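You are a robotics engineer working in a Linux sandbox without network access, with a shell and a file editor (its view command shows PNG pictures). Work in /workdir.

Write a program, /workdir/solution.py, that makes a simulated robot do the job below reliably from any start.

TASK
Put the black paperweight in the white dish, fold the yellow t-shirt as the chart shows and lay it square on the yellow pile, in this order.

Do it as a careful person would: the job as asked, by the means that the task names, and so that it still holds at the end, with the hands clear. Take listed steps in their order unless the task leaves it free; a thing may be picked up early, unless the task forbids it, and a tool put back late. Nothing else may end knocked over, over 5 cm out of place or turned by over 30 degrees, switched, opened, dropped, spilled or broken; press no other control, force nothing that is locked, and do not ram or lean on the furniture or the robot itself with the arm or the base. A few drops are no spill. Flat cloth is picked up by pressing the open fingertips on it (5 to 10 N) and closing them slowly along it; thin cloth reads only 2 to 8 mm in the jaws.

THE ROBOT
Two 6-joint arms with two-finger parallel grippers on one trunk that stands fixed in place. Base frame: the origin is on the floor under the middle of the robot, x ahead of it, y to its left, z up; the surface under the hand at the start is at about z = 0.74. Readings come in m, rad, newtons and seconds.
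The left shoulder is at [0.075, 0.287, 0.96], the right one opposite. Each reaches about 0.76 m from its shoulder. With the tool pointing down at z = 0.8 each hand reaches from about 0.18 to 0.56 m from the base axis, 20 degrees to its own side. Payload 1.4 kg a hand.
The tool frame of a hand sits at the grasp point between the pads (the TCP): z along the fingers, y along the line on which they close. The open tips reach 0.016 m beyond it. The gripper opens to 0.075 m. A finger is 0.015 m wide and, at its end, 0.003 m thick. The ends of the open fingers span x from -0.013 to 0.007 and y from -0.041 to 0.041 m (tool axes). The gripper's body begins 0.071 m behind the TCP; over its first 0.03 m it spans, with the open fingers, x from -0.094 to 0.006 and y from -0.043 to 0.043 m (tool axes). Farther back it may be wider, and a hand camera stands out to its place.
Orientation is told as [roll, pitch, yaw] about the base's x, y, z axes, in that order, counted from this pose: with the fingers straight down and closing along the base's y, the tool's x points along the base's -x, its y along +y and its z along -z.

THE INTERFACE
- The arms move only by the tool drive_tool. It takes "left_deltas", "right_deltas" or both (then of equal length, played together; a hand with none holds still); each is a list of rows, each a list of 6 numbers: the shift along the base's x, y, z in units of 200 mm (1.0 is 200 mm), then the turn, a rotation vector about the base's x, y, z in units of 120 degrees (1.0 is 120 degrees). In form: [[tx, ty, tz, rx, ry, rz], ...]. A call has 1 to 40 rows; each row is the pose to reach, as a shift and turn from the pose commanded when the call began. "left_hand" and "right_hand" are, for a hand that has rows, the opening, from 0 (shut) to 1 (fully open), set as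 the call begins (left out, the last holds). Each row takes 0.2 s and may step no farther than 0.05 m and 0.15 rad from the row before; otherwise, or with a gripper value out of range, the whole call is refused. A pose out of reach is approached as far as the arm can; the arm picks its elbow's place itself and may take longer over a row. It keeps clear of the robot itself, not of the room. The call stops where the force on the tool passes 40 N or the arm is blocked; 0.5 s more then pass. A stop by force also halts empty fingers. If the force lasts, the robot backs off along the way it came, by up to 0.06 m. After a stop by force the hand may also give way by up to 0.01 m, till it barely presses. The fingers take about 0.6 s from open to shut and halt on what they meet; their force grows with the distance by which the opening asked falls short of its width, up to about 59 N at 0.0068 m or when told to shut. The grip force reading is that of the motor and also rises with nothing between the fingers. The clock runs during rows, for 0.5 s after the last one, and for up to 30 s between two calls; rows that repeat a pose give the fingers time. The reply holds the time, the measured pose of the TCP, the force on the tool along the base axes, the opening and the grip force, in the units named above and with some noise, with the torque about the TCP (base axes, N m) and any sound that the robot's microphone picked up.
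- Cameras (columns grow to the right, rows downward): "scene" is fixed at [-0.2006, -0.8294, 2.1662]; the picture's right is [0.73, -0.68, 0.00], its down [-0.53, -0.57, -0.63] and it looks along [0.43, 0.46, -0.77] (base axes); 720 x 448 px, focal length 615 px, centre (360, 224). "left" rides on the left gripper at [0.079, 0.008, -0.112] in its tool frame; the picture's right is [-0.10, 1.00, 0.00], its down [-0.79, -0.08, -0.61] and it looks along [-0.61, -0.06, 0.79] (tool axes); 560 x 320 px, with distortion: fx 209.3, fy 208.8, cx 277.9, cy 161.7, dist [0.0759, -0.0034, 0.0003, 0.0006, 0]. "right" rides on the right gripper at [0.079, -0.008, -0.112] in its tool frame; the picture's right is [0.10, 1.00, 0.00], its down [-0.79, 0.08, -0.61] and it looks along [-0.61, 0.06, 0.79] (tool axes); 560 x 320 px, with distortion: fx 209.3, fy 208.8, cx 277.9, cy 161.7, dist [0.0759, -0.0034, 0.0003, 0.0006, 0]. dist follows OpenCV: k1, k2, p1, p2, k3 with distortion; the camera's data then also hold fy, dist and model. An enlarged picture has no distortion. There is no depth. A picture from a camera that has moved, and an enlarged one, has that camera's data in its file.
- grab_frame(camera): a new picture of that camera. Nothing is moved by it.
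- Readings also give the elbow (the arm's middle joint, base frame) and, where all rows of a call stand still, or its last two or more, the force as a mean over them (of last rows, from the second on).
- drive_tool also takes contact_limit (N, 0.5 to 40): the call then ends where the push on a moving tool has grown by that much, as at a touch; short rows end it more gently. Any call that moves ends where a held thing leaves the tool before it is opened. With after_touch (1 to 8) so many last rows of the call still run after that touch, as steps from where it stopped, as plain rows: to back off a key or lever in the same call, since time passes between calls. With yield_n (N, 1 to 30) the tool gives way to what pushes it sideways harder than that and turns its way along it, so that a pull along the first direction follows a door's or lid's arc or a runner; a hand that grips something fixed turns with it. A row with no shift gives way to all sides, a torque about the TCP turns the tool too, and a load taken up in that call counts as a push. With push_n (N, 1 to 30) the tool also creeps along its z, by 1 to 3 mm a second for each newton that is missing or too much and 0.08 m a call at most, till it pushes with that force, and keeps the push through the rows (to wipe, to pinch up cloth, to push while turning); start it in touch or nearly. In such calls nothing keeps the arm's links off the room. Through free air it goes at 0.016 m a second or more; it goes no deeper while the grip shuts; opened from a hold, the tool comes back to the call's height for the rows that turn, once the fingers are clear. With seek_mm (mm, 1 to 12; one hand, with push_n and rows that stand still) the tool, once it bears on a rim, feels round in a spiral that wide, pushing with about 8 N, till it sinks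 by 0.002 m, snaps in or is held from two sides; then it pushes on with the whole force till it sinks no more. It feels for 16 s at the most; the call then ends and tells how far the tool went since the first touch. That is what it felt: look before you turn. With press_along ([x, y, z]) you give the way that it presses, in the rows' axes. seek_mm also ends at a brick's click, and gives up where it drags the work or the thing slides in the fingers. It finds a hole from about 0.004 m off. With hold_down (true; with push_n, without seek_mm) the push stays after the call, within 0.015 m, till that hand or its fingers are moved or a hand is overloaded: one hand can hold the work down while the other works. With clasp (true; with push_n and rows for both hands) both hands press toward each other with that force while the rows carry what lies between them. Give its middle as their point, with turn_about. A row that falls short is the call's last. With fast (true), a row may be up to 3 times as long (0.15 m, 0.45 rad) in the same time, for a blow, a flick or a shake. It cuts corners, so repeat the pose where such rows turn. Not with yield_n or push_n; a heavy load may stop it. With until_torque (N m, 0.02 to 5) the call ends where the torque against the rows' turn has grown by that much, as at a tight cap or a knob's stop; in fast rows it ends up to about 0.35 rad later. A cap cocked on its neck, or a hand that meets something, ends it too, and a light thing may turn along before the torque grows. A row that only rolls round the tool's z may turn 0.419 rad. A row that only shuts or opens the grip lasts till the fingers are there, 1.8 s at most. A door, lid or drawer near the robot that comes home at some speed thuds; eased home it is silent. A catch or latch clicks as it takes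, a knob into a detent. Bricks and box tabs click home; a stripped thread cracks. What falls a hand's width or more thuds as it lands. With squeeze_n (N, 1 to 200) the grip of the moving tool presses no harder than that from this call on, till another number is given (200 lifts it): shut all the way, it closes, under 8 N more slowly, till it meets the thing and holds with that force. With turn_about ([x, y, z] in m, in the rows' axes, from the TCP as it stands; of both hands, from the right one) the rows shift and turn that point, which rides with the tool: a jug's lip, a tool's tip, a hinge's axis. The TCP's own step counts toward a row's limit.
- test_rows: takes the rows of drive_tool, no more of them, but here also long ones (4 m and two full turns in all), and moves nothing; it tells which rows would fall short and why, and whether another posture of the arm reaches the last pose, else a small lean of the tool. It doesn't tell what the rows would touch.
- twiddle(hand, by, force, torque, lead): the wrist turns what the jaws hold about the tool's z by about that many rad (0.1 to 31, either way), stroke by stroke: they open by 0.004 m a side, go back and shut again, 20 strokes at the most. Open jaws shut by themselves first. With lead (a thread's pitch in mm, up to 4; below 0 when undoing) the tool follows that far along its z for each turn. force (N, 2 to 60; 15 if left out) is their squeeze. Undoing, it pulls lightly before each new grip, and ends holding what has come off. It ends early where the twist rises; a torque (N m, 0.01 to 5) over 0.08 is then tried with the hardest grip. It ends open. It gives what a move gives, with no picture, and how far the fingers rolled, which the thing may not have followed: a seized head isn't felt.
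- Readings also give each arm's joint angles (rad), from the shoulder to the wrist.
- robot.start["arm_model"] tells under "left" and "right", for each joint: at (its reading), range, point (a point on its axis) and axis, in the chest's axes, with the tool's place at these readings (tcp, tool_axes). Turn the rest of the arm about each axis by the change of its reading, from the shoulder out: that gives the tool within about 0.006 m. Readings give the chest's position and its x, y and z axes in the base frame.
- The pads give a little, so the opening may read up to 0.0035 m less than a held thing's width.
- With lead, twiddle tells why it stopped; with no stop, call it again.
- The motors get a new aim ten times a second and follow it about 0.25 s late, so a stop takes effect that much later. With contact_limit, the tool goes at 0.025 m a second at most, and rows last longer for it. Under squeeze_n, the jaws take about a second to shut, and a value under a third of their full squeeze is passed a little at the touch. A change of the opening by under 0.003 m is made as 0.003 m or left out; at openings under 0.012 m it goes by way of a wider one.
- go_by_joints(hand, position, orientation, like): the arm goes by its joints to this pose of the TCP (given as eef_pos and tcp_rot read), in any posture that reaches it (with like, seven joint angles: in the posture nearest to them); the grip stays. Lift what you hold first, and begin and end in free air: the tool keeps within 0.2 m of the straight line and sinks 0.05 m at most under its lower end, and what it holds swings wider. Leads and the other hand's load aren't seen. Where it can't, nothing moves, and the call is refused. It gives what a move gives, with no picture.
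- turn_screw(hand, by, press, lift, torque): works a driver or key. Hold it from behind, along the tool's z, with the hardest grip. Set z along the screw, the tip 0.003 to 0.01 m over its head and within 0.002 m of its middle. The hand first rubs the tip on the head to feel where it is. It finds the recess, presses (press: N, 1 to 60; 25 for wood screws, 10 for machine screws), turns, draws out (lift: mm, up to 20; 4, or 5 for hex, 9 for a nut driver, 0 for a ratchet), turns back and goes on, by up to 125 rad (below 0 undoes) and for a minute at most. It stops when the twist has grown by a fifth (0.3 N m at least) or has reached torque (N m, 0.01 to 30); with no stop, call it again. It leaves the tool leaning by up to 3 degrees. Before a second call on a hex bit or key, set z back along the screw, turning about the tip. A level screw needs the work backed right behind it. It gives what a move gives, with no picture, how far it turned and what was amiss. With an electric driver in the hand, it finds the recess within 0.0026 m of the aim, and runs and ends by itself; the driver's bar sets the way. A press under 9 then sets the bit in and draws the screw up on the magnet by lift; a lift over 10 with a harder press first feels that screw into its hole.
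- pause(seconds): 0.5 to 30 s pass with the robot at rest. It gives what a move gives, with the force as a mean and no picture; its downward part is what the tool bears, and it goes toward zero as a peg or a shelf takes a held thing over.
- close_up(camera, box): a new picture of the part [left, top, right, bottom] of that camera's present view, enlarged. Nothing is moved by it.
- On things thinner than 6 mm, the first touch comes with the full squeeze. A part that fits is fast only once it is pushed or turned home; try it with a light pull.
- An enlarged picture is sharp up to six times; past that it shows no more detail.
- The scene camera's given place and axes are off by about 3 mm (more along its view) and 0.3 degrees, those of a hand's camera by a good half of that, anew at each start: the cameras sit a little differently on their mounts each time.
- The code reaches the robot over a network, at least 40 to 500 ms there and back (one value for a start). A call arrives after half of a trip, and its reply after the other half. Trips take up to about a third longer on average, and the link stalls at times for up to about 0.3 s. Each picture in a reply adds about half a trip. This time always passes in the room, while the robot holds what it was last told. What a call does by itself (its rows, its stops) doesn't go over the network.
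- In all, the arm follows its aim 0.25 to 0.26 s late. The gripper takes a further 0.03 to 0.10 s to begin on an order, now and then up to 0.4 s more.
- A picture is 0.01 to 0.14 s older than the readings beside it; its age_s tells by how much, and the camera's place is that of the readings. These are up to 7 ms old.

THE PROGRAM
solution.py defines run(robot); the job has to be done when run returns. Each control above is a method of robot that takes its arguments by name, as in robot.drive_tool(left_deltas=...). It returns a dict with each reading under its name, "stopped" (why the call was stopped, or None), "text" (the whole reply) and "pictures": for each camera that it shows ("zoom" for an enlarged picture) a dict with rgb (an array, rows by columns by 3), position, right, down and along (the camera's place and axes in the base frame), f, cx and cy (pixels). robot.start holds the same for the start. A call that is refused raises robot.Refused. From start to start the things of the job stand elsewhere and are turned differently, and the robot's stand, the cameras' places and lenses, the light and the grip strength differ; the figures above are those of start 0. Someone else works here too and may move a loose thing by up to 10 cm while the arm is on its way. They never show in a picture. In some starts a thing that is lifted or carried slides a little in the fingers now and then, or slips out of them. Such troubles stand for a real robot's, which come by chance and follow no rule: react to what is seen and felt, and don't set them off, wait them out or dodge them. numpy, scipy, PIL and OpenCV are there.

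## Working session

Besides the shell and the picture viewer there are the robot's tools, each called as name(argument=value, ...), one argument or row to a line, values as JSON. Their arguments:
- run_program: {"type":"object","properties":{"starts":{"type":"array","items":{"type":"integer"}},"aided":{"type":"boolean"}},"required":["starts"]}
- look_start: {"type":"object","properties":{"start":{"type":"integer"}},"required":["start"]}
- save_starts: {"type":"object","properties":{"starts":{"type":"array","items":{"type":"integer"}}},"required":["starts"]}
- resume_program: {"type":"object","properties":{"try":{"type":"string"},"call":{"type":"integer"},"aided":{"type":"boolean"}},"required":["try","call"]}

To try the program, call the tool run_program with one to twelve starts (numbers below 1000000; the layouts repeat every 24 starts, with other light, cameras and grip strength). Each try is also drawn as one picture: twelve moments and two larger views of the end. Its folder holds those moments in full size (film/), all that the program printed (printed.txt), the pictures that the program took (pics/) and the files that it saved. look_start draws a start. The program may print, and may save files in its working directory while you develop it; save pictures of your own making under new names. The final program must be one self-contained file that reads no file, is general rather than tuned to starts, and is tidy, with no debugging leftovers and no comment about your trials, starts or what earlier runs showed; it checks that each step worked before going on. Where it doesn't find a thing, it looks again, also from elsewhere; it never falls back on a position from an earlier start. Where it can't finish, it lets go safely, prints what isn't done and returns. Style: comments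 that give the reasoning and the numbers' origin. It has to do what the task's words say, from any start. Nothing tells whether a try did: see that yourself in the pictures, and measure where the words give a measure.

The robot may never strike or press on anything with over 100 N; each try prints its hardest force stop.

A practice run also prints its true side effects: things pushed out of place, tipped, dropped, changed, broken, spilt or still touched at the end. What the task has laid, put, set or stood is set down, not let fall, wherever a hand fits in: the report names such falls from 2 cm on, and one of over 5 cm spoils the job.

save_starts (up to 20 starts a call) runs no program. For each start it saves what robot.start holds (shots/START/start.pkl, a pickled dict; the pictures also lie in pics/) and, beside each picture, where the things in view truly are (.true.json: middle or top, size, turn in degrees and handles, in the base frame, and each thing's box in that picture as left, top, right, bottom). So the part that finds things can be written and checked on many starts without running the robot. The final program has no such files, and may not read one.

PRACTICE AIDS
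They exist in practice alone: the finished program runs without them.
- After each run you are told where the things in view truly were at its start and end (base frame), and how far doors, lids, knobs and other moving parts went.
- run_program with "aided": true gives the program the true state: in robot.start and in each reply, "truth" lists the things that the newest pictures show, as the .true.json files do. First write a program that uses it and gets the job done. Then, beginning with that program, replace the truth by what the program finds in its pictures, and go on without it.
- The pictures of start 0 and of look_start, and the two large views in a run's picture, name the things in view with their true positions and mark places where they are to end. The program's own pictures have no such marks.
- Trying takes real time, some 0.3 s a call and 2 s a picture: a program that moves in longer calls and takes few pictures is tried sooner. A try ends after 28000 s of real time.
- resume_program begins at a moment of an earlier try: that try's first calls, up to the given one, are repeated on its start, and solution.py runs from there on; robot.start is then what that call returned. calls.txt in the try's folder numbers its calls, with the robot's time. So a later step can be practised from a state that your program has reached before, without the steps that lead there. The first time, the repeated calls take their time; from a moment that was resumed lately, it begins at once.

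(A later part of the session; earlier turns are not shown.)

View /tmp/sheet.png

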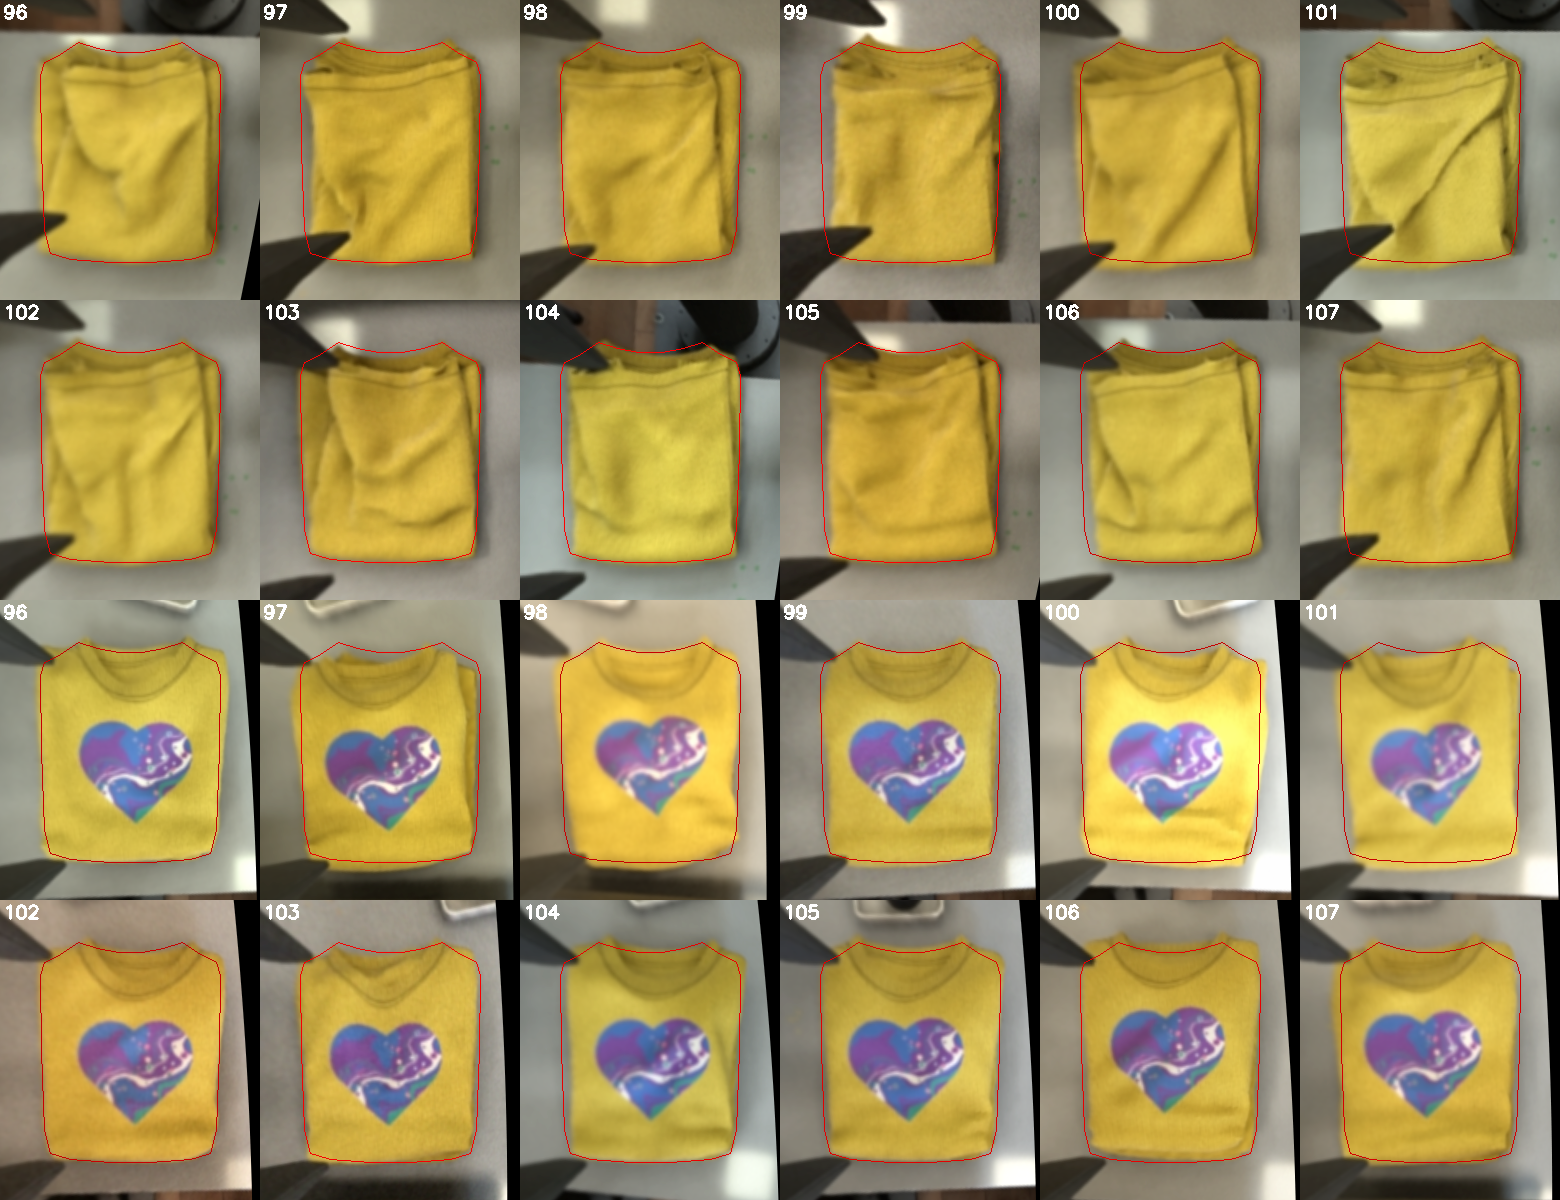

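```bash
cd /workdir/dev; wc -l core.py see.py job*.py; cat core.py
```

```text
  543 core.py
  121 see.py
  174 job1.py
  255 job2.py
   98 job3.py
  229 job4.py
   35 job5.py
 1455 total
import re
from collections import namedtuple
from contextlib import suppress
from itertools import chain

import cv2
import numpy as np
from scipy.optimize import least_squares
from scipy.spatial import cKDTree
from scipy.spatial.transform import Rotation

LEFT, RIGHT = "left", "right"
SIDE = {LEFT: 1, RIGHT: -1}
TABLE = 0.74
# Empty fingertips travel this high: 0.035 m over the paperweight on the pile.
CLEAR_HEIGHT = 0.84
FULL_OPENING = 0.075
UP = np.array([0.0, 0.0, 1.0])
# Tool axes with the fingers straight down and closing along the base's y.
FINGERS_DOWN = np.diag([-1.0, 1.0, -1.0])
# The middle of the fingers' ends, in the tool frame (from the robot's description).
TIP = np.array([-0.003, 0.0, 0.016])
# From there to the hand's camera, and the middle of what it sees past the fingers.
CAMERA = np.array([0.082, 0.0, -0.128])
CLEAR_VIEW = np.array([-0.28, 0.0, 0.96])

# The joints act as springs (N m/rad) behind dry friction, which leaves each so many
# rad short of its aim. Both follow from comparing the commands with the readings.
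STIFFNESS = np.array([80.0, 80.0, 80.0, 13.0, 10.0, 10.0])
FRICTION = np.array([0.003, 0.020, 0.012, 0.010, 0.011, 0.011])

# A goal for a hand: where the fingertips truly are, the tool's axes, and how hard (N)
# the tips press down.
Pose = namedtuple("Pose", "tip axes press", defaults=[0.0])
FELL_SHORT = "the robot kept clear of itself and fell short"


class Trouble(Exception):
    """A step did not work and cannot be put right."""


class OutOfReach(Trouble):
    """No posture of the arm gives the pose."""


def vec(*values):
    return np.array(values, float)


def unit(v):
    return v / np.linalg.norm(v)


def rotation(rotvec):
    return cv2.Rodrigues(np.asarray(rotvec, float))[0]


def turn_between(a, b):
    """The rotation vector that takes the axes a to the axes b."""
    return Rotation.from_matrix(b @ a.T).as_rotvec()


def heading(degrees):
    return vec(np.cos(np.radians(degrees)), np.sin(np.radians(degrees)), 0)


def bearing(v):
    return np.degrees(np.arctan2(v[1], v[0]))


def tool_axes(yaw, tilt=0.0, roll=0.0):
    """Fingers down, their tips swung toward the heading yaw by tilt and to its left by
    roll (degrees). With no roll the jaws close on a level line across that heading."""
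    turn = Rotation.from_euler("ZXY", [yaw, roll, -tilt], degrees=True)
    return turn.as_matrix() @ FINGERS_DOWN


def lean(toward, tilt):
    """The turn that swings the fingertips toward this heading by tilt (degrees)."""
    return rotation(heading(toward - 90) * np.radians(tilt))


def touching(pose):
    """The pose with the lowest corner of the fingers' ends where their middle was."""
    return Pose(pose.tip + pose.axes[:, 0] * 0.008 * np.clip(pose.axes[2, 0] / 0.15, -1, 1), pose.axes)


def raised(pose, height):
    return Pose(pose.tip + height * UP, pose.axes)


class Frame:
    """A place on the table: u runs along the heading yaw, v to its left."""

    def __init__(self, x, y, yaw):
        self.origin, self.yaw = vec(x, y, TABLE), yaw
        self.u, self.v = heading(yaw), heading(yaw + 90)

    def __call__(self, u, v, height=0.0):
        return self.origin + u * self.u + v * self.v + height * UP

    def local(self, points):
        return (np.asarray(points) - self.origin) @ np.c_[self.u, self.v]


class Arm:
    """The kinematics of one arm, as read and as it truly is."""

    # The true arm differs from the read one by an offset of each joint (6 values), by
    # a shift of the fingertips in mid reach (3) and one of the camera on its mount (3).
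    # These are their usual sizes, from the robot's description.
    USUAL_ERROR = np.r_[np.radians([0.8, 0.8, 0.8, 2.5, 2.5, 2.0]), 0.005, 0.005, 0.0015, [0.002] * 3]

    def __init__(self, name, model, chest):
        self.name = name
        self.joints = [i for i, (low, high) in enumerate(model["range"]) if high > low]
        self.zero, self.limits, self.points, self.axes = (
            np.array(model[key])[self.joints] for key in ("at", "range", "point", "axis"))
        self.points = self.points + chest
        self.axes /= np.linalg.norm(self.axes, axis=1, keepdims=True)
        self.tcp = np.array(model["tcp"]) + chest
        self.tool = Rotation.from_matrix(np.array(model["tool_axes"]).T).as_matrix()
        self.base = self.points[0] * [1, 1, 0]
        self.error = np.zeros(12)
        self.mid_jacobian = np.zeros((3, 6))
        ahead = -20 * SIDE[name]
        self.mid, _ = self.solve(Pose(self.base + 0.45 * heading(ahead) + TABLE * UP, tool_axes(ahead)), self.zero)
        self.mid_jacobian = self.read_pose(self.mid)[2][:3]

    def read_pose(self, q):
        """The TCP, the tool's axes and the fingertips' Jacobian that the readings q imply."""
        turn, shift, points, axes = np.eye(3), np.zeros(3), [], []
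        for point, axis, angle in zip(self.points, self.axes, q - self.zero):
            points.append(turn @ point + shift)
            axes.append(turn @ axis)
            turn = turn @ rotation(axis * angle)
            shift = points[-1] - turn @ point
        tcp, tool, axes = turn @ self.tcp + shift, turn @ self.tool, np.array(axes)
        return tcp, tool, np.r_[np.cross(axes, tcp + tool @ TIP - np.array(points)).T, axes.T]

    def true_pose(self, q, error=None):
        """The true fingertips, tool axes and Jacobian at the readings q."""
        error = self.error if error is None else error
        tcp, tool, jacobian = self.read_pose(q + error[:6])
        return tcp + tool @ TIP + error[6:9] - self.mid_jacobian @ error[:6], tool, jacobian

    def solve(self, pose, q, margin=0.0, error=None):
        """The readings that bring the hand truly to the pose, and by how much they miss it."""
        low, high = self.limits[:, 0] + margin, self.limits[:, 1] - margin
        # Under 0.6 rad the elbow is nearly straight, and the arm strays from its readings.
        low[2] = 0.6 + margin
        # Out of reach, the hand rather leans than leaves its place.
        weight = np.repeat([1.0, 0.05], 3)
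        q = np.clip(q, low, high)
        for _ in range(40):
            tip, tool, jacobian = self.true_pose(q, error)
            miss = weight * np.r_[pose.tip - tip, turn_between(tool, pose.axes)]
            free = np.ones(6, bool)
            while True:
                usable = weight[:, None] * jacobian * free
                step = usable.T @ np.linalg.solve(usable @ usable.T + 1e-5 * np.eye(6), miss)
                blocked = free & (((q <= low) & (step < 0)) | ((q >= high) & (step > 0)))
                if not blocked.any():
                    break
                free &= ~blocked
            if np.abs(step).max() < 3e-4:
                break
            q = np.clip(q + step * min(1.0, 0.4 / np.abs(step).max()), low, high)
        return q, np.linalg.norm(miss)

    def reaches(self, pose):
        """Whether both the true joints and their readings keep clear of their limits."""
        return (self.solve(pose, self.mid, 0.12, np.zeros(12))[1] < 2e-4
                and self.solve(pose, self.mid, 0.03)[1] < 2e-4)

    def bearing(self, point):
        return bearing(point - self.base)


class Hands:
    """Moves both arms through true fingertip poses."""

    def __init__(self, robot):
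        self.robot, self.state = robot, dict(robot.start)
        chest = np.array(self.state["chest position"])
        self.arm = {h: Arm(h, self.state["arm_model"][h], chest) for h in SIDE}
        self.command, self.aim, self.lead, self.goal = {}, {}, {}, {}
        self.shut = dict.fromkeys(SIDE, False)
        for hand in SIDE:
            self.start_from_reading(hand)

    def call(self, control, **arguments):
        reply = getattr(self.robot, control)(**arguments)
        self.state.update(reply)
        return reply

    def angles(self, hand):
        return np.array(self.state[hand + "_joint angles"])[self.arm[hand].joints]

    def reading(self, hand):
        turn = Rotation.from_euler("xyz", self.state[hand + "_tcp_rot"]).as_matrix()
        return np.array(self.state[hand + "_eef_pos"]), turn @ FINGERS_DOWN

    def where(self, hand):
        return Pose(*self.arm[hand].true_pose(self.angles(hand))[:2])

    def opening(self, hand):
        return self.state[hand + "_opening"]

    def holds(self, hand):
        """Two layers of cloth read 0.0014 m and more; empty jaws read under 0.0004 m."""
        return self.shut[hand] and self.opening(hand) > 0.0006

    def start_from_reading(self, hand):
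        """At the start and after a stop the robot's command is its measured pose."""
        self.command[hand] = Pose(*self.reading(hand))
        self.aim[hand], self.lead[hand] = self.angles(hand), np.zeros(6)
        self.goal[hand] = self.where(hand)

    def take_stock(self, hand):
        """After a row that fell short the robot's command is unknown: this sets it anew."""
        self.command[hand] = Pose(*self.reading(hand))
        with suppress(self.robot.Refused):
            self.call("go_by_joints", hand=hand, position=list(self.state[hand + "_eef_pos"]),
                      orientation=list(self.state[hand + "_tcp_rot"]), like=list(self.state[hand + "_joint angles"]))

    def command_for(self, hand, pose):
        """The pose to command so that the soft joints end at the wanted one: each is
        led by its friction, and wound up by the torque that the press takes."""
        arm = self.arm[hand]
        q, _ = arm.solve(pose, self.aim[hand])
        q = q - arm.true_pose(q)[2][2] * pose.press / STIFFNESS
        # The friction changes sides within the first 0.004 rad of a move.
        self.lead[hand] = np.clip(self.lead[hand] + (q - self.aim[hand]) / 0.002, -1, 1)
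        self.aim[hand] = q
        return Pose(*arm.read_pose(q + FRICTION * self.lead[hand])[:2])

    def move(self, paths, speed=0.2, opening=None, rest=0, **options):
        """Takes the hands together through their lists of poses, at no more than speed
        (m/s), and stays for rest rows. The opening (m) is set first. Returns why the
        robot stopped short, or None."""
        paths = {h: [path] if isinstance(path, Pose) else path for h, path in paths.items()}
        commands = []
        for ends in zip(*paths.values()):
            starts = [self.goal[h] for h in paths]
            # A row lasts 0.2 s. A turn of 1 rad counts as a way of 0.25 m.
            way = max(max(np.linalg.norm(b.tip - a.tip), 0.25 * np.linalg.norm(turn_between(a.axes, b.axes)),
                          0.004 * abs(b.press - a.press)) for a, b in zip(starts, ends))
            steps = max(1, int(np.ceil(way / (0.2 * speed))))
            commands += [{h: self.command_for(h, between(a, b, (i + 1) / steps)) for h, a, b in zip(paths, starts, ends)}
                         for i in range(steps)]
            self.goal.update(zip(paths, ends))
        commands += commands[-1:] * rest
        if opening is not None:
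            options.update({hand + "_hand": opening / FULL_OPENING for hand in paths})
            self.shut.update(dict.fromkeys(paths, opening == 0))
        shortfalls = 0
        while commands:
            pending = list(commands)
            reply = self.call("drive_tool", **self.next_rows(commands), **options)
            stopped, short = reply["stopped"], re.search(r"out of reach.*?row (\d+)", reply["text"])
            if short and not stopped:
                # Such a row ends its call, but the poses after it may be within reach.
                for hand in paths:
                    self.take_stock(hand)
                commands, shortfalls = pending[int(short[1]):], shortfalls + 1
                if shortfalls == 3 or len(commands) <= rest:
                    stopped = FELL_SHORT
            if stopped:
                for hand in paths:
                    self.start_from_reading(hand)
                return stopped
        return None

    def next_rows(self, commands):
        """Takes the rows of one call from the commands: up to 40, of 0.05 m and 0.15 rad at most."""
        origin = {hand: self.command[hand] for hand in commands[0]}
        rows = {hand + "_deltas": [] for hand in origin}
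        for _ in range(40):
            if not commands:
                break
            steps = [(self.command[hand], command) for hand, command in commands[0].items()]
            parts = np.ceil(max(max(np.linalg.norm(b.tip - a.tip) / 0.049,
                                    np.linalg.norm(turn_between(a.axes, b.axes)) / 0.147, 1) for a, b in steps))
            for (hand, start), (a, b) in zip(origin.items(), steps):
                row = self.command[hand] = between(a, b, 1 / parts)
                rows[hand + "_deltas"].append(
                    np.r_[(row.tip - start.tip) / 0.2, turn_between(start.axes, row.axes) / np.radians(120)].tolist())
            if parts == 1:
                commands.pop(0)
        return rows

    def shift(self, hands, by, **options):
        return self.move({h: Pose(self.goal[h].tip + by, self.goal[h].axes) for h in hands}, **options)

    def set_down(self):
        """Lowers whatever is held till it rests on something, lets go and rises."""
        holding = list(filter(self.holds, SIDE))
        if holding:
            # The limit lies above the joints' friction.
            self.move({h: raised(self.goal[h], TABLE + 0.01 - self.goal[h].tip[2]) for h in holding}, contact_limit=18)
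            self.move({h: self.goal[h] for h in holding}, opening=FULL_OPENING, rest=2)
            self.shift(holding, 0.06 * UP)

    def come_down(self, goals, height, **options):
        """Goes down to this height over the goals and returns them, shifted by what the
        joints' friction left the hands short on the way: it does the same further down."""
        stopped = self.move({h: [raised(goal, height + more) for more in (0.03, 0.01)] for h, goal in goals.items()},
                            speed=0.1, **options)
        short = {h: self.goal[h].tip - self.where(h).tip for h in goals}
        if stopped or max(map(np.linalg.norm, short.values())) > 0.02:
            return None
        goals = {h: Pose(goal.tip + short[h] * [1, 1, 0], goal.axes) for h, goal in goals.items()}
        return None if self.move({h: raised(goal, height) for h, goal in goals.items()}, speed=0.1) else goals

    def first_reached(self, hand, poses):
        pose = next(filter(self.arm[hand].reaches, poses), None)
        if pose is None:
            raise OutOfReach(f"the {hand} hand does not reach where it has to go")
        return pose

    def level(self, hand, tip, yaw, least=0.0, most=50.0):
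        """The pose at tip with level jaws and the least tilt that the arm reaches."""
        return self.first_reached(hand, (Pose(tip, tool_axes(yaw, tilt)) for tilt in np.arange(least, most + 1, 2.5)))

    def leaning(self, hand, tip, axes):
        """The pose at tip with these axes, leant away from the shoulder as far as it takes."""
        away = self.arm[hand].bearing(tip)
        return self.first_reached(hand, (Pose(tip, lean(away, tilt) @ axes) for tilt in np.arange(0, 66, 2.5)))

    def look_at(self, hand, target, distance, yaw, tilt=0.0, opening=FULL_OPENING):
        """A view of the target from this distance, past the fingers."""
        leant = (lean(self.arm[hand].bearing(target), more) @ tool_axes(yaw, tilt) for more in np.arange(0, 66, 2.5))
        pose = self.first_reached(hand, (Pose(target - axes @ (distance * CLEAR_VIEW + CAMERA), axes) for axes in leant))
        self.travel({hand: pose}, opening=opening, rest=2)
        return self.look(hand)

    def travel(self, goals, **options):
        """Takes empty hands to their goals, over all that lies on the table."""
        paths = {}
        for hand, goal in goals.items():
            start = self.goal[hand]
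            paths[hand] = [raised(pose, max(0.0, CLEAR_HEIGHT - pose.tip[2])) for pose in (start, goal)] + [goal]
        if self.move(paths, speed=0.25, **options) not in (None, FELL_SHORT):
            raise Trouble("an arm was stopped on its way")

    def park(self, hand):
        self.travel({hand: self.level(hand, vec(0.3, 0.36 * SIDE[hand], 0.93), 0)})

    def look(self, hand):
        picture = self.call("grab_frame", camera=hand)["pictures"][hand]
        return View(picture, self.arm[hand], self.angles(hand), *self.reading(hand))


def between(a, b, share):
    return Pose(a.tip + share * (b.tip - a.tip), rotation(share * turn_between(a.axes, b.axes)) @ a.axes,
                a.press + share * (b.press - a.press))


# ---------------------------------------------------------------------------- seeing

# Lack of blue, as a share of the brightness: about 0.28 on the cloth and under 0.08 on
# the table, whatever the light. The cloth's edge is half way.
YELLOW = 0.165


def sample(image, pixels):
    """The image's values at these (column, row) places; pixel centres lie at halves."""
    at = np.asarray(pixels, np.float32) - 0.5
    flat = at.ndim == 2
    values = cv2.remap(image, at[None] if flat else at, None, cv2.INTER_LINEAR, borderMode=cv2.BORDER_CONSTANT)
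    return values[0] if flat else values


class View:
    """A picture of a hand camera, placed by the present calibration of its arm."""

    def __init__(self, picture, arm, angles, tcp, tool):
        self.arm, self.angles = arm, angles
        self.mount = tool.T @ (picture["position"] - tcp) - TIP
        self.mount_axes = tool.T @ np.c_[picture["right"], picture["down"], picture["along"]]
        self.lens = np.array([[picture["f"], 0, picture["cx"]],
                              [0, picture.get("fy", picture["f"]), picture["cy"]], [0, 0, 1]])
        self.distortion = np.array(picture.get("dist", np.zeros(5)), float)
        self.rgb = cv2.GaussianBlur(picture["rgb"].astype(np.float32), (0, 0), 0.7)
        red, green, blue = cv2.split(self.rgb)
        self.yellow = (np.minimum(red, 1.15 * green) - blue) / (red + green + blue + 30)
        self.yellow[green < 0.72 * red] = 0  # brown wood is no cloth
        self.edge_rays, self.beside_rays = self.cloth_edges()

    def camera(self, error=None):
        error = self.arm.error if error is None else error
        tip, tool, _ = self.arm.true_pose(self.angles, error)
        return tip + tool @ (self.mount + error[9:]), tool @ self.mount_axes

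    def rays(self, pixels):
        if not len(pixels):
            return np.zeros((0, 3))
        flat = cv2.undistortPoints(np.asarray(pixels, float).reshape(-1, 1, 2), self.lens, self.distortion)[:, 0]
        return np.c_[flat, np.ones(len(flat))]

    def on_plane(self, rays, z, error=None):
        """Where the rays meet the height z; rays near the horizon end far away."""
        place, axes = self.camera(error)
        rays = rays @ axes.T
        return place + rays * ((place[2] - z) / np.maximum(-rays[:, 2], 0.05))[:, None]

    def pixels(self, points):
        place, axes = self.camera()
        seen = (points - place) @ axes
        flat = seen[..., :2] / np.maximum(seen[..., 2:], 1e-3)
        square = (flat ** 2).sum(-1, keepdims=True)
        # The tangential terms move a point by under half a pixel; past the picture's
        # corners the radial ones would fold back.
        k1, k2 = self.distortion[:2]
        flat = flat * np.where(square < 4, 1 + k1 * square + k2 * square ** 2, 2)
        return flat * np.diag(self.lens)[:2] + self.lens[:2, 2]

    def cloth_edges(self):
        """Rays to where yellow cloth borders on the table, and to one pixel farther out."""
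        contours, _ = cv2.findContours((self.yellow > YELLOW).astype(np.uint8), cv2.RETR_LIST, cv2.CHAIN_APPROX_NONE)
        points = [contour[::2, 0] + 0.5 for contour in contours if len(contour) > 60]
        if not points:
            return np.zeros((2, 0, 3))
        points = np.vstack(points)
        smooth = cv2.GaussianBlur(self.yellow, (0, 0), 1.2)
        outward = -np.c_[sample(cv2.Sobel(smooth, -1, 1, 0), points), sample(cv2.Sobel(smooth, -1, 0, 1), points)]
        outward /= np.linalg.norm(outward, axis=1, keepdims=True) + 1e-9
        here, next_out = sample(self.yellow, points), sample(self.yellow, points + outward)
        points = points + outward * np.clip((here - YELLOW) / np.maximum(here - next_out, 1e-3), 0, 1.5)[:, None]
        # The table is about 0.8 as bright as the cloth, the fingers in front of it 0.3.
        # A roll of cloth has a shadow beside it, up to 8 pixels wide.
        inside, good = sample(self.rgb, points - 3 * outward)[:, 1], False
        for way in 3, 8:
            good = good | ((sample(self.rgb, points + way * outward)[:, 1] > 0.55 * inside)
                           & (sample(self.yellow, points + (way + 1) * outward) < 0.75 * YELLOW))
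        good &= (points > 4).all(1) & (points < np.array(self.yellow.shape[::-1]) - 4).all(1)
        return self.rays(points[good]), self.rays(points[good] + outward[good])

    def outline(self, low, high):
        """The cloth's edges in the base frame, for cloth that bulges between the heights
        low and high: the camera sees the foot of a side that faces it, else the top.
        Gives the points, their outward normals and the size of a pixel across each."""
        place = self.camera()[0]
        points = self.on_plane(self.edge_rays, high)
        along = np.cross(self.edge_rays, np.c_[(self.beside_rays - self.edge_rays)[:, 1::-1] * [1, -1], 0 * points[:, 0]])
        normals = along @ self.camera()[1].T * [1, 1, 0]
        across = self.on_plane(self.beside_rays, high) - points
        pixel = (across * normals).sum(1) / (np.linalg.norm(normals, axis=1) + 1e-12)
        normals = normals * (np.sign(pixel) / (np.linalg.norm(normals, axis=1) + 1e-12))[:, None]
        heights = np.where(((place - points) * normals).sum(1) > 0, low, high)
        return self.on_plane(self.edge_rays, heights), normals, np.abs(pixel) + 1e-9


class Shape:
    """A symmetric outline, as close points with their outward normals."""

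    def __init__(self, left_half):
        self.corners = np.array(left_half + [(u, -v) for u, v in left_half[::-1]], float)
        points, normals = [], []
        for a, b in zip(self.corners, np.roll(self.corners, -1, axis=0)):
            count = max(1, int(np.linalg.norm(b - a) / 0.002))
            points += [a + (b - a) * (i + 0.5) / count for i in range(count)]
            normals += [unit(vec(a[1] - b[1], b[0] - a[0]))] * count
        self.points, self.normals = np.array(points), np.array(normals)
        # Edges that face another way count as farther off: 0.03 m for a radian.
        self.tree = cKDTree(np.c_[self.points, 0.03 * self.normals])

    def match(self, frame, points, normals, gate):
        """Which edge points lie within gate of this outline, and the nearest place on it."""
        local, facing = frame.local(points), frame.local(frame.origin + normals)
        nearest = self.tree.query(np.c_[local, 0.03 * facing])[1]
        good = np.linalg.norm(local - self.points[nearest], axis=1) < gate
        return good & ((facing * self.normals[nearest]).sum(1) > 0.8), nearest


# Half of the flat shirt's outline (u from the hem, v from the middle), as the cameras
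# measure it: hem corner, armpit, cuff, shoulder, collar.
HALF_SHIRT = [(0, 0.1668), (0.262, 0.1672), (0.249, 0.205), (0.341, 0.262), (0.392, 0.180), (0.420, 0.108),
              (0.432, 0.078), (0.446, 0.055), (0.439, 0.036), (0.434, 0.015)]
FLAT_SHIRT = Shape(HALF_SHIRT)
SHIRT_HEIGHTS = TABLE + 0.001, TABLE + 0.004


def calibrate(views, shirt, gates):
    """Fits the flat shirt's place and the errors of the arms to the views together.
    Returns the shirt's frame and the number of edge points that agree with it."""
    arms = list({view.arm.name: view.arm for view in views}.values())
    usual = np.tile(Arm.USUAL_ERROR, len(arms))
    for gate in gates:
        matches = []
        for view in views:
            points, normals, pixel = view.outline(*SHIRT_HEIGHTS)
            good, nearest = FLAT_SHIRT.match(shirt, points, normals, gate + 2 * pixel)
            # Neighbouring points err alike, so each counts as much less sure than a pixel.
            doubt = 4 * np.hypot(pixel[good], 0.001)
            matches.append((view, view.edge_rays[good], points[good, 2], nearest[good], doubt))

        def misfit(x):
            frame, errors = Frame(*x[:3]), dict(zip(arms, x[3:].reshape(-1, 12)))
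            parts = []
            for view, rays, heights, nearest, doubt in matches:
                off = frame.local(view.on_plane(rays, heights, errors[view.arm])) - FLAT_SHIRT.points[nearest]
                off = (off * FLAT_SHIRT.normals[nearest]).sum(1)
                parts.append(off / doubt / (1 + (3 * off / gate) ** 2) ** 0.25)
            return np.concatenate(parts + [x[3:] / usual])

        x = np.concatenate([shirt.origin[:2], [shirt.yaw]] + [arm.error for arm in arms])
        x = least_squares(misfit, x, x_scale=np.r_[0.01, 0.01, 1.0, usual], max_nfev=3).x
        shirt = Frame(*x[:3])
        for arm, error in zip(arms, x[3:].reshape(-1, 12)):
            arm.error = error
    return shirt, [len(match[1]) for match in matches]


def refit(shape, frame, views, near, gates=(0.03, 0.015, 0.006, 0.004), heights=SHIRT_HEIGHTS):
    """Moves the frame until the part of the shape for which near(u, v) holds lies on the
    edges seen. Returns the new frame and the share of that part that was found."""
    points, normals, pixel = map(np.concatenate, zip(*(view.outline(*heights) for view in views)))
    wanted = near(*shape.points.T)
    pivot = shape.points[wanted].mean(0)
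    start = frame

    def placed(x):
        turned = Frame(0, 0, start.yaw + x[2])
        return Frame(*(start(*pivot) - turned(*pivot))[:2] + x[:2], turned.yaw)

    x = np.zeros(3)
    for gate in gates:
        good, nearest = shape.match(placed(x), points, normals, gate + pixel)
        good &= wanted[nearest]

        def misfit(x):
            off = ((placed(x).local(points[good]) - shape.points[nearest[good]]) * shape.normals[nearest[good]]).sum(1)
            # A part is seldom more than 0.02 m and 10 degrees from where it was.
            return np.r_[off / (4 * np.hypot(pixel[good], 0.001)) / (1 + (3 * off / gate) ** 2) ** 0.25,
                         x / [0.02, 0.02, 10]]

        x = least_squares(misfit, x, x_scale=[0.01, 0.01, 5], max_nfev=5).x
    if not good.any():
        return frame, 0.0
    found = cKDTree(placed(x).local(points[good])).query(shape.points[wanted])[0] < 0.006
    return placed(x), found.mean()
```

```bash
cd /workdir/dev; cat see.py
```

```text
def rough_place(shape, view, heights, yaws, middle, reach):
    """Where, within reach of middle, the shape best covers the cloth's edges in this view."""
    points, normals, _ = view.outline(*heights)
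    near = np.linalg.norm(points - view.camera()[0], axis=1) < 0.65
    points, normals = points[near], normals[near]
    best, cell = (-1, None), 0.01
    bins = [np.arange(m - reach, m + reach, cell) for m in middle[:2]]
    # Each edge point votes for the places of the shape that would explain it.
    for yaw in yaws:
        axes = np.array([heading(yaw)[:2], heading(yaw + 90)[:2]])
        seen, known = np.nonzero(normals[:, :2] @ (shape.normals[::5] @ axes).T > 0.96)
        votes, xs, ys = np.histogram2d(*(points[seen, :2] - shape.points[::5][known] @ axes).T, bins=bins)
        votes = cv2.GaussianBlur(votes, (0, 0), 1.5)
        i, j = np.unravel_index(votes.argmax(), votes.shape)
        if votes[i, j] > best[0]:
            best = votes[i, j], Frame(xs[i] + cell / 2, ys[j] + cell / 2, yaw)
    return best[1]


def everywhere(u, v):
    return np.isfinite(u)


class Edges:
    """The cloth's edges in some views, to be measured along straight stretches."""

    def __init__(self, views, heights):
        self.points, self.normals, _ = map(np.concatenate, zip(*(view.outline(*heights) for view in views)))

    def beyond(self, frame, u, v, facing, length=0.04, gate=0.04):
        """How far beyond (u, v) the edge lies that faces this way (degrees from u), or nan."""
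        out, along = heading(facing)[:2], heading(facing + 90)[:2]
        local = frame.local(self.points) - (u, v)
        near = (np.abs(local @ along) < length / 2) & (np.abs(local @ out) < gate)
        near &= frame.local(frame.origin + self.normals) @ out > 0.7
        return np.median(local[near] @ out) if near.sum() > 2 else np.nan


# A shirt of the pile, from its middle, as the cameras measure it; the collar points along u.
PILE = Shape([(-0.112, 0.02), (-0.109, 0.06), (-0.103, 0.08), (-0.08, 0.086), (0, 0.089), (0.075, 0.09),
              (0.088, 0.086), (0.096, 0.07), (0.108, 0.052), (0.102, 0.033), (0.098, 0.012)])
OVER_PILE = 0.042
PILE_TOP = TABLE + OVER_PILE
PILE_HEIGHTS = TABLE + 0.01, TABLE + 0.032
DISH_SIZE = 0.1, 0.09
DISH_FLOOR, DISH_RIM = TABLE + 0.004, TABLE + 0.016
WEIGHT_WIDTH, WEIGHT_HEIGHT = 0.046, 0.024


def find_pile(view, middle, reach):
    pile = rough_place(PILE, view, PILE_HEIGHTS, range(-30, 31, 5), middle, reach)
    pile, share = refit(PILE, pile, [view], everywhere, (0.02, 0.01, 0.006), PILE_HEIGHTS)
    dbg('pile',pile.origin[:2],round(pile.yaw,1),round(share,2))  #D
    return pile if share > 0.5 else None


def plan_view(view, middle, reach, z, cell):
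    """The picture as seen from straight above at the height z, with rows along x and
    columns along y, and the place of each of its cells."""
    steps = np.arange(-reach, reach, cell)
    places = np.dstack(np.meshgrid(middle[0] + steps, middle[1] + steps, [z], indexing="ij"))
    return sample(view.rgb, view.pixels(places)), places


def find_dish(view, middle, reach, partly_hidden=False):
    """The middle of the dish's floor, found by the rim: a bright line on four sides."""
    cell = 0.002
    image, places = plan_view(view, middle, reach + 0.07, DISH_RIM, cell)
    white = np.log(image.min(2) + 5)
    # What is left when all that is narrower than 0.018 m is taken away, is no rim.
    lines = np.minimum(cv2.morphologyEx(white, cv2.MORPH_TOPHAT, np.ones((9, 9))), 0.15)
    x, y = np.meshgrid(*[cell * np.arange(-40, 41)] * 2, indexing="ij")
    coloured = cv2.blur(np.float32(image.min(2) < 0.65 * image.max(2)), (51, 51))
    within = (np.linalg.norm(places[..., :2] - middle[:2], axis=2) < reach) & (coloured < 0.12)
    best = (0, None)
    for yaw in np.radians(np.arange(0, 180, 6)):
        local, sides = (x * np.cos(yaw) + y * np.sin(yaw), y * np.cos(yaw) - x * np.sin(yaw)), []
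        for axis, sign in ((0, 1), (0, -1), (1, 1), (1, -1)):
            beyond = sign * local[axis] - DISH_SIZE[axis] / 2
            stretch = np.abs(local[1 - axis]) < DISH_SIZE[1 - axis] / 2 - 0.008
            rim, outside = (stretch * np.exp(-((beyond - at) / wide) ** 2)
                            for at, wide in ((-0.002, 0.002), (0.008, 0.004)))
            sides.append(cv2.filter2D(lines, -1, rim / rim.sum() - outside / outside.sum()))
        # The weaker sides count most: other things give one or two good lines, too.
        weights = [0, 0.45, 0.25, 0.1] if partly_hidden else [0.35, 0.35, 0.2, 0.1]
        score = np.tensordot(weights, np.sort(sides, axis=0), 1) * within
        at = np.unravel_index(score.argmax(), score.shape)
        if score[at] > best[0]:
            best = score[at], vec(*places[at][:2], DISH_FLOOR)
    dbg('dish',best[1],round(best[0],3))  #D
    # The dish scores 0.08 to 0.12. The chart's lines of text score up to 0.04, and up to
    # 0.055 where a side may be missing.
    return best[1] if best[0] > (0.075 if partly_hidden else 0.047) else None


def find_weight(view, middle, reach, floor):
    """The middle of the paperweight's foot, if it stands at the height floor."""
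    cell = 0.002
    image, places = plan_view(view, middle, reach + 0.05, floor + WEIGHT_HEIGHT / 2, cell)
    bright = image.max(2)
    bright[bright == 0] = np.median(bright)  # outside the picture
    bright = bright / (cv2.morphologyEx(bright, cv2.MORPH_CLOSE, np.ones((41, 41))) + 1e-3)
    # It is about a quarter as bright as all that it can stand on. The lower shares part
    # it from a shadow.
    darks = [cv2.morphologyEx(np.uint8(bright <= share), cv2.MORPH_CLOSE, np.ones((3, 3))) for share in (0.42, 0.34, 0.27)]
    best = (0.012, None)
    for contour in chain(*(cv2.findContours(dark, cv2.RETR_EXTERNAL, cv2.CHAIN_APPROX_SIMPLE)[0] for dark in darks)):
        hull = cv2.convexHull(contour)
        (column, row), sides, _ = cv2.minAreaRect(hull)
        centre = places[0, 0] + cell * vec(row, column, 0)
        # Seen aslant it is longer by its height, and its nearer top looks larger.
        sight = centre - view.camera()[0]
        long = WEIGHT_WIDTH + WEIGHT_HEIGHT * np.linalg.norm(sight[:2] / sight[2])
        misfit = np.abs(cell * np.sort(sides) - (WEIGHT_WIDTH, long)) @ (1, 0.5)
        whole = hull.min() > 0 and hull.max() < len(bright) - 1
        if misfit < best[0] and whole and cv2.contourArea(contour) > 0.7 * cv2.contourArea(hull):
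            best = misfit, vec(*(centre - 0.003 * unit(sight))[:2], floor)
    dbg('weight',best[1],round(best[0],4))  #D
    return best[1]
```

```bash
cd /workdir/dev; cat job1.py; cat build.py; cat ed.py
```

```text
# ---------------------------------------------------------------------------- first look

def survey(hands):
    """Finds the flat shirt, and learns from it where hands and cameras truly are."""
    for y in (0.24, 0.14, 0.32):
        hands.travel({LEFT: hands.level(LEFT, vec(0.38, y, 0.94), -75),
                      RIGHT: hands.level(RIGHT, vec(0.36, y - 0.38, 0.94), 80)}, opening=FULL_OPENING, rest=2)
        views = [hands.look(hand) for hand in SIDE]
        shirt = rough_place(FLAT_SHIRT, views[0], SHIRT_HEIGHTS, range(-20, 21, 4), (0.3, 0.1), 0.3)
        shirt, counts = calibrate(views, shirt, (0.06, 0.04, 0.02, 0.01))
        if min(counts) > 60:
            # Other heights, headings and tilts tell the joints' errors apart.
            for u, v, height, turn, tilt in (0.27, 0.19, 0.13, -40, 0), (0.12, 0.15, 0.16, 30, -5), (0.09, 0.16, 0.09, -40, -10):
                goals = {}
                for hand, side in SIDE.items():
                    tip = np.maximum(shirt(u, side * v, height), (0.27, -1, 0))
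                    goals[hand] = hands.level(hand, tip, hands.arm[hand].bearing(tip) + side * turn, tilt)
                hands.travel(goals, rest=2)
                views += [hands.look(hand) for hand in SIDE]
                shirt, counts = calibrate(views, shirt, (0.025, 0.01, 0.005))
            hands.surveyed(shirt,counts)  #D
            if min(counts) > 60:
                return shirt
        for arm in hands.arm.values():
            arm.error = np.zeros(12)
    raise Trouble("the shirt was not found lying flat")


# ---------------------------------------------------------------------------- the paperweight

# Places on the robot's right, and headings, from which to search that side of the table.
SEARCH = ((0.44, -0.3), 90), ((0.5, -0.38), 90), ((0.5, -0.2), 90), ((0.4, -0.3), 0), ((0.58, -0.28), 0)
RIGHT_SIDE = vec(0.48, -0.27)
# The fingertips stay this far over the paperweight's foot, clear of the pile and the dish.
GRIP_HEIGHT = 0.007


def right_side(hands):
    """Returns search(find), which yields what find makes of one view after another of the
    table's right side. Each picture is taken when it is first needed."""
    views = []

    def search(find):
        for i, (place, yaw) in enumerate(SEARCH):
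            if i == len(views):
                views.append(hands.look_at(RIGHT, vec(*place, DISH_RIM), 0.42, yaw))
            found = find(views[i])
            if found is not None:
                yield found

    return search


def first(findings, what):
    for found in findings:
        if found is not None:
            return found
    raise Trouble(f"the {what} was not found")


def piles(search):
    return search(lambda view: find_pile(view, vec(0.38, -0.28), 0.2))


def confirm_dish(hands, near):
    """The dish and the view that shows it from close by, if it is near there."""
    for _ in range(2):
        view = hands.look_at(RIGHT, near, 0.25, hands.arm[RIGHT].bearing(near))
        near, before = find_dish(view, near, 0.13), near
        if near is None:
            return None
        if np.linalg.norm(near - before) < 0.03:
            return near, view
    return None


def spot_weight(view, middle, reach, pile):
    """The paperweight on the pile, or else at the table's height."""
    weight = find_weight(view, middle, reach, PILE_TOP)
    if weight is not None and (np.abs(pile.local(weight)) < (0.11, 0.09)).all():
        return weight
    return find_weight(view, middle, reach, DISH_FLOOR)


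def around_weight(foot, axes):
    """The pose with the middle of the pads, 0.008 m behind the tips, over the paperweight's."""
    return Pose(foot + 0.008 * axes[:, 2] * [1, 1, 0] + GRIP_HEIGHT * UP, axes)


def confirm_weight(hands, near, pile, tilt):
    """The paperweight, if it is near there, looked at from close by till it stays put."""
    for _ in range(3):
        view = hands.look_at(RIGHT, near, 0.2, hands.arm[RIGHT].bearing(near), tilt)
        near, before = spot_weight(view, near, 0.12, pile), near
        if near is None or np.linalg.norm(near - before) < 0.02:
            break
    return near


def take_weight(hands, weight, tilt):
    grip = around_weight(weight, hands.level(RIGHT, weight, hands.arm[RIGHT].bearing(weight), tilt).axes)
    grips = hands.come_down({RIGHT: grip}, 0.025)
    if grips and not hands.move(grips, speed=0.06):
        hands.move(grips, opening=0, squeeze_n=30, rest=2, tag='grip')  #T
    return holds_weight(hands)


def holds_weight(hands):
    return abs(hands.opening(RIGHT) - WEIGHT_WIDTH) < 0.008


def carry_weight(hands, dish, pile, tilt):
    """Carries the paperweight low to the dish and sets it down. Returns whether it got there."""
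    def passing(pose):
        """Its foot is 0.015 m over the pile and sinks past the edge, so a slip is a short fall."""
        way = np.linalg.norm((pose.tip - pile.origin)[:2])
        foot = np.interp(way, (0.09, 0.19), (PILE_TOP + 0.015, DISH_FLOOR + 0.04))
        return raised(pose, foot + GRIP_HEIGHT - pose.tip[2])

    if hands.move({RIGHT: passing(hands.goal[RIGHT])}, speed=0.06):
        return False
    for _ in range(2):
        put = around_weight(dish, tool_axes(hands.arm[RIGHT].bearing(dish), tilt))
        path = [passing(between(hands.goal[RIGHT], put, share)) for share in np.linspace(0.25, 1, 4)]
        if hands.move({RIGHT: path}, speed=0.13, rest=1, tag='carry') or not holds_weight(hands):  #T
            return False
        # The dish may have been moved. The load hides part of it, so trust only a clear sight.
        seen = find_dish(hands.look(RIGHT), dish, 0.11, partly_hidden=True)
        if seen is None or np.linalg.norm(seen - dish) < 0.025:
            break
        dish = seen
    goals = hands.come_down({RIGHT: put}, 0.01)
    return goals and not hands.move({RIGHT: goals[RIGHT]._replace(press=2)}, speed=0.04, rest=1, tag='put')  #T


def weights(hands, search, pile):
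    """Yields places where the paperweight seems to be, the pile's top first."""
    view = hands.look_at(RIGHT, pile(0, 0, OVER_PILE), 0.28, hands.arm[RIGHT].bearing(pile.origin))
    on_pile = spot_weight(view, pile.origin, 0.13, pile)
    if on_pile is not None:
        yield on_pile
    yield from search(lambda view: spot_weight(view, RIGHT_SIDE, 0.3, pile))


def put_weight_in_dish(hands):
    """Returns the pile, which is looked for on the way."""
    hands.park(LEFT)
    known = []
    for _ in range(6):
        search = right_side(hands)
        dishes = chain(known, search(lambda view: find_dish(view, RIGHT_SIDE, 0.3)))
        dish, view = first((confirm_dish(hands, near) for near in dishes), "dish")
        known = [dish]
        weight = find_weight(view, dish, 0.06, DISH_FLOOR)
        pile = first(piles(search), "pile")
        # Farther from the middle it would be on the rim.
        if weight is not None and np.linalg.norm(weight - dish) < 0.016:
            hands.park(RIGHT)
            return pile
        # Gripped with the tilt that the dish's distance calls for, it arrives level.
        away = hands.arm[RIGHT].bearing(dish)
        tilt = np.degrees(np.arccos(-hands.level(RIGHT, dish + 0.06 * UP + 0.005 * heading(away), away, 5).axes[2, 2]))
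        places = chain([] if weight is None else [weight], weights(hands, search, pile))
        weight = first((confirm_weight(hands, near, pile, tilt) for near in places), "paperweight")
        hands.things()  #D
        if take_weight(hands, weight, tilt) and carry_weight(hands, dish, pile, tilt):
            # Wider open, the fingers would push the dish.
            hands.move({RIGHT: hands.goal[RIGHT]}, opening=WEIGHT_WIDTH + 0.01)
        hands.set_down()
        hands.shift([RIGHT], 0.05 * UP, speed=0.1)
        hands.things()  #D
    raise Trouble("the paperweight is not in the dish")
import sys,glob,pickle,os,json
K={}
for d in glob.glob('/workdir/shots/*/start.pkl'):
    st=pickle.load(open(d,'rb')); K[int(d.split('/')[-2])]=list(st['left_eef_pos'])+list(st['right_eef_pos'])
names=[a for a in sys.argv[1:] if not a.startswith('@')]; cal=[a[1:] for a in sys.argv[1:] if a.startswith('@')]
C=dict(json.load(open(f'/workdir/runs/{cal[0]}/cal.json')),start=int(cal[0].split('start')[1])) if cal else None
s=''.join(open(f'/workdir/dev/{n}.py').read() for n in names).replace('__KEYS__',repr(K)).replace('__CAL__',repr(C))
if 'def main(' in s: s+='''
def run(robot):
    try: main(robot)
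    except Exception:
        import traceback; open('log.txt','a').write('CRASH '+traceback.format_exc())
'''
compile(s,'solution.py','exec'); open('/workdir/solution.py','w').write(s)
def sub(f,a,b):
    p=f'/workdir/dev/{f}.py'; s=open(p).read(); assert s.count(a)==1,(f,a,s.count(a)); open(p,'w').write(s.replace(a,b))
```

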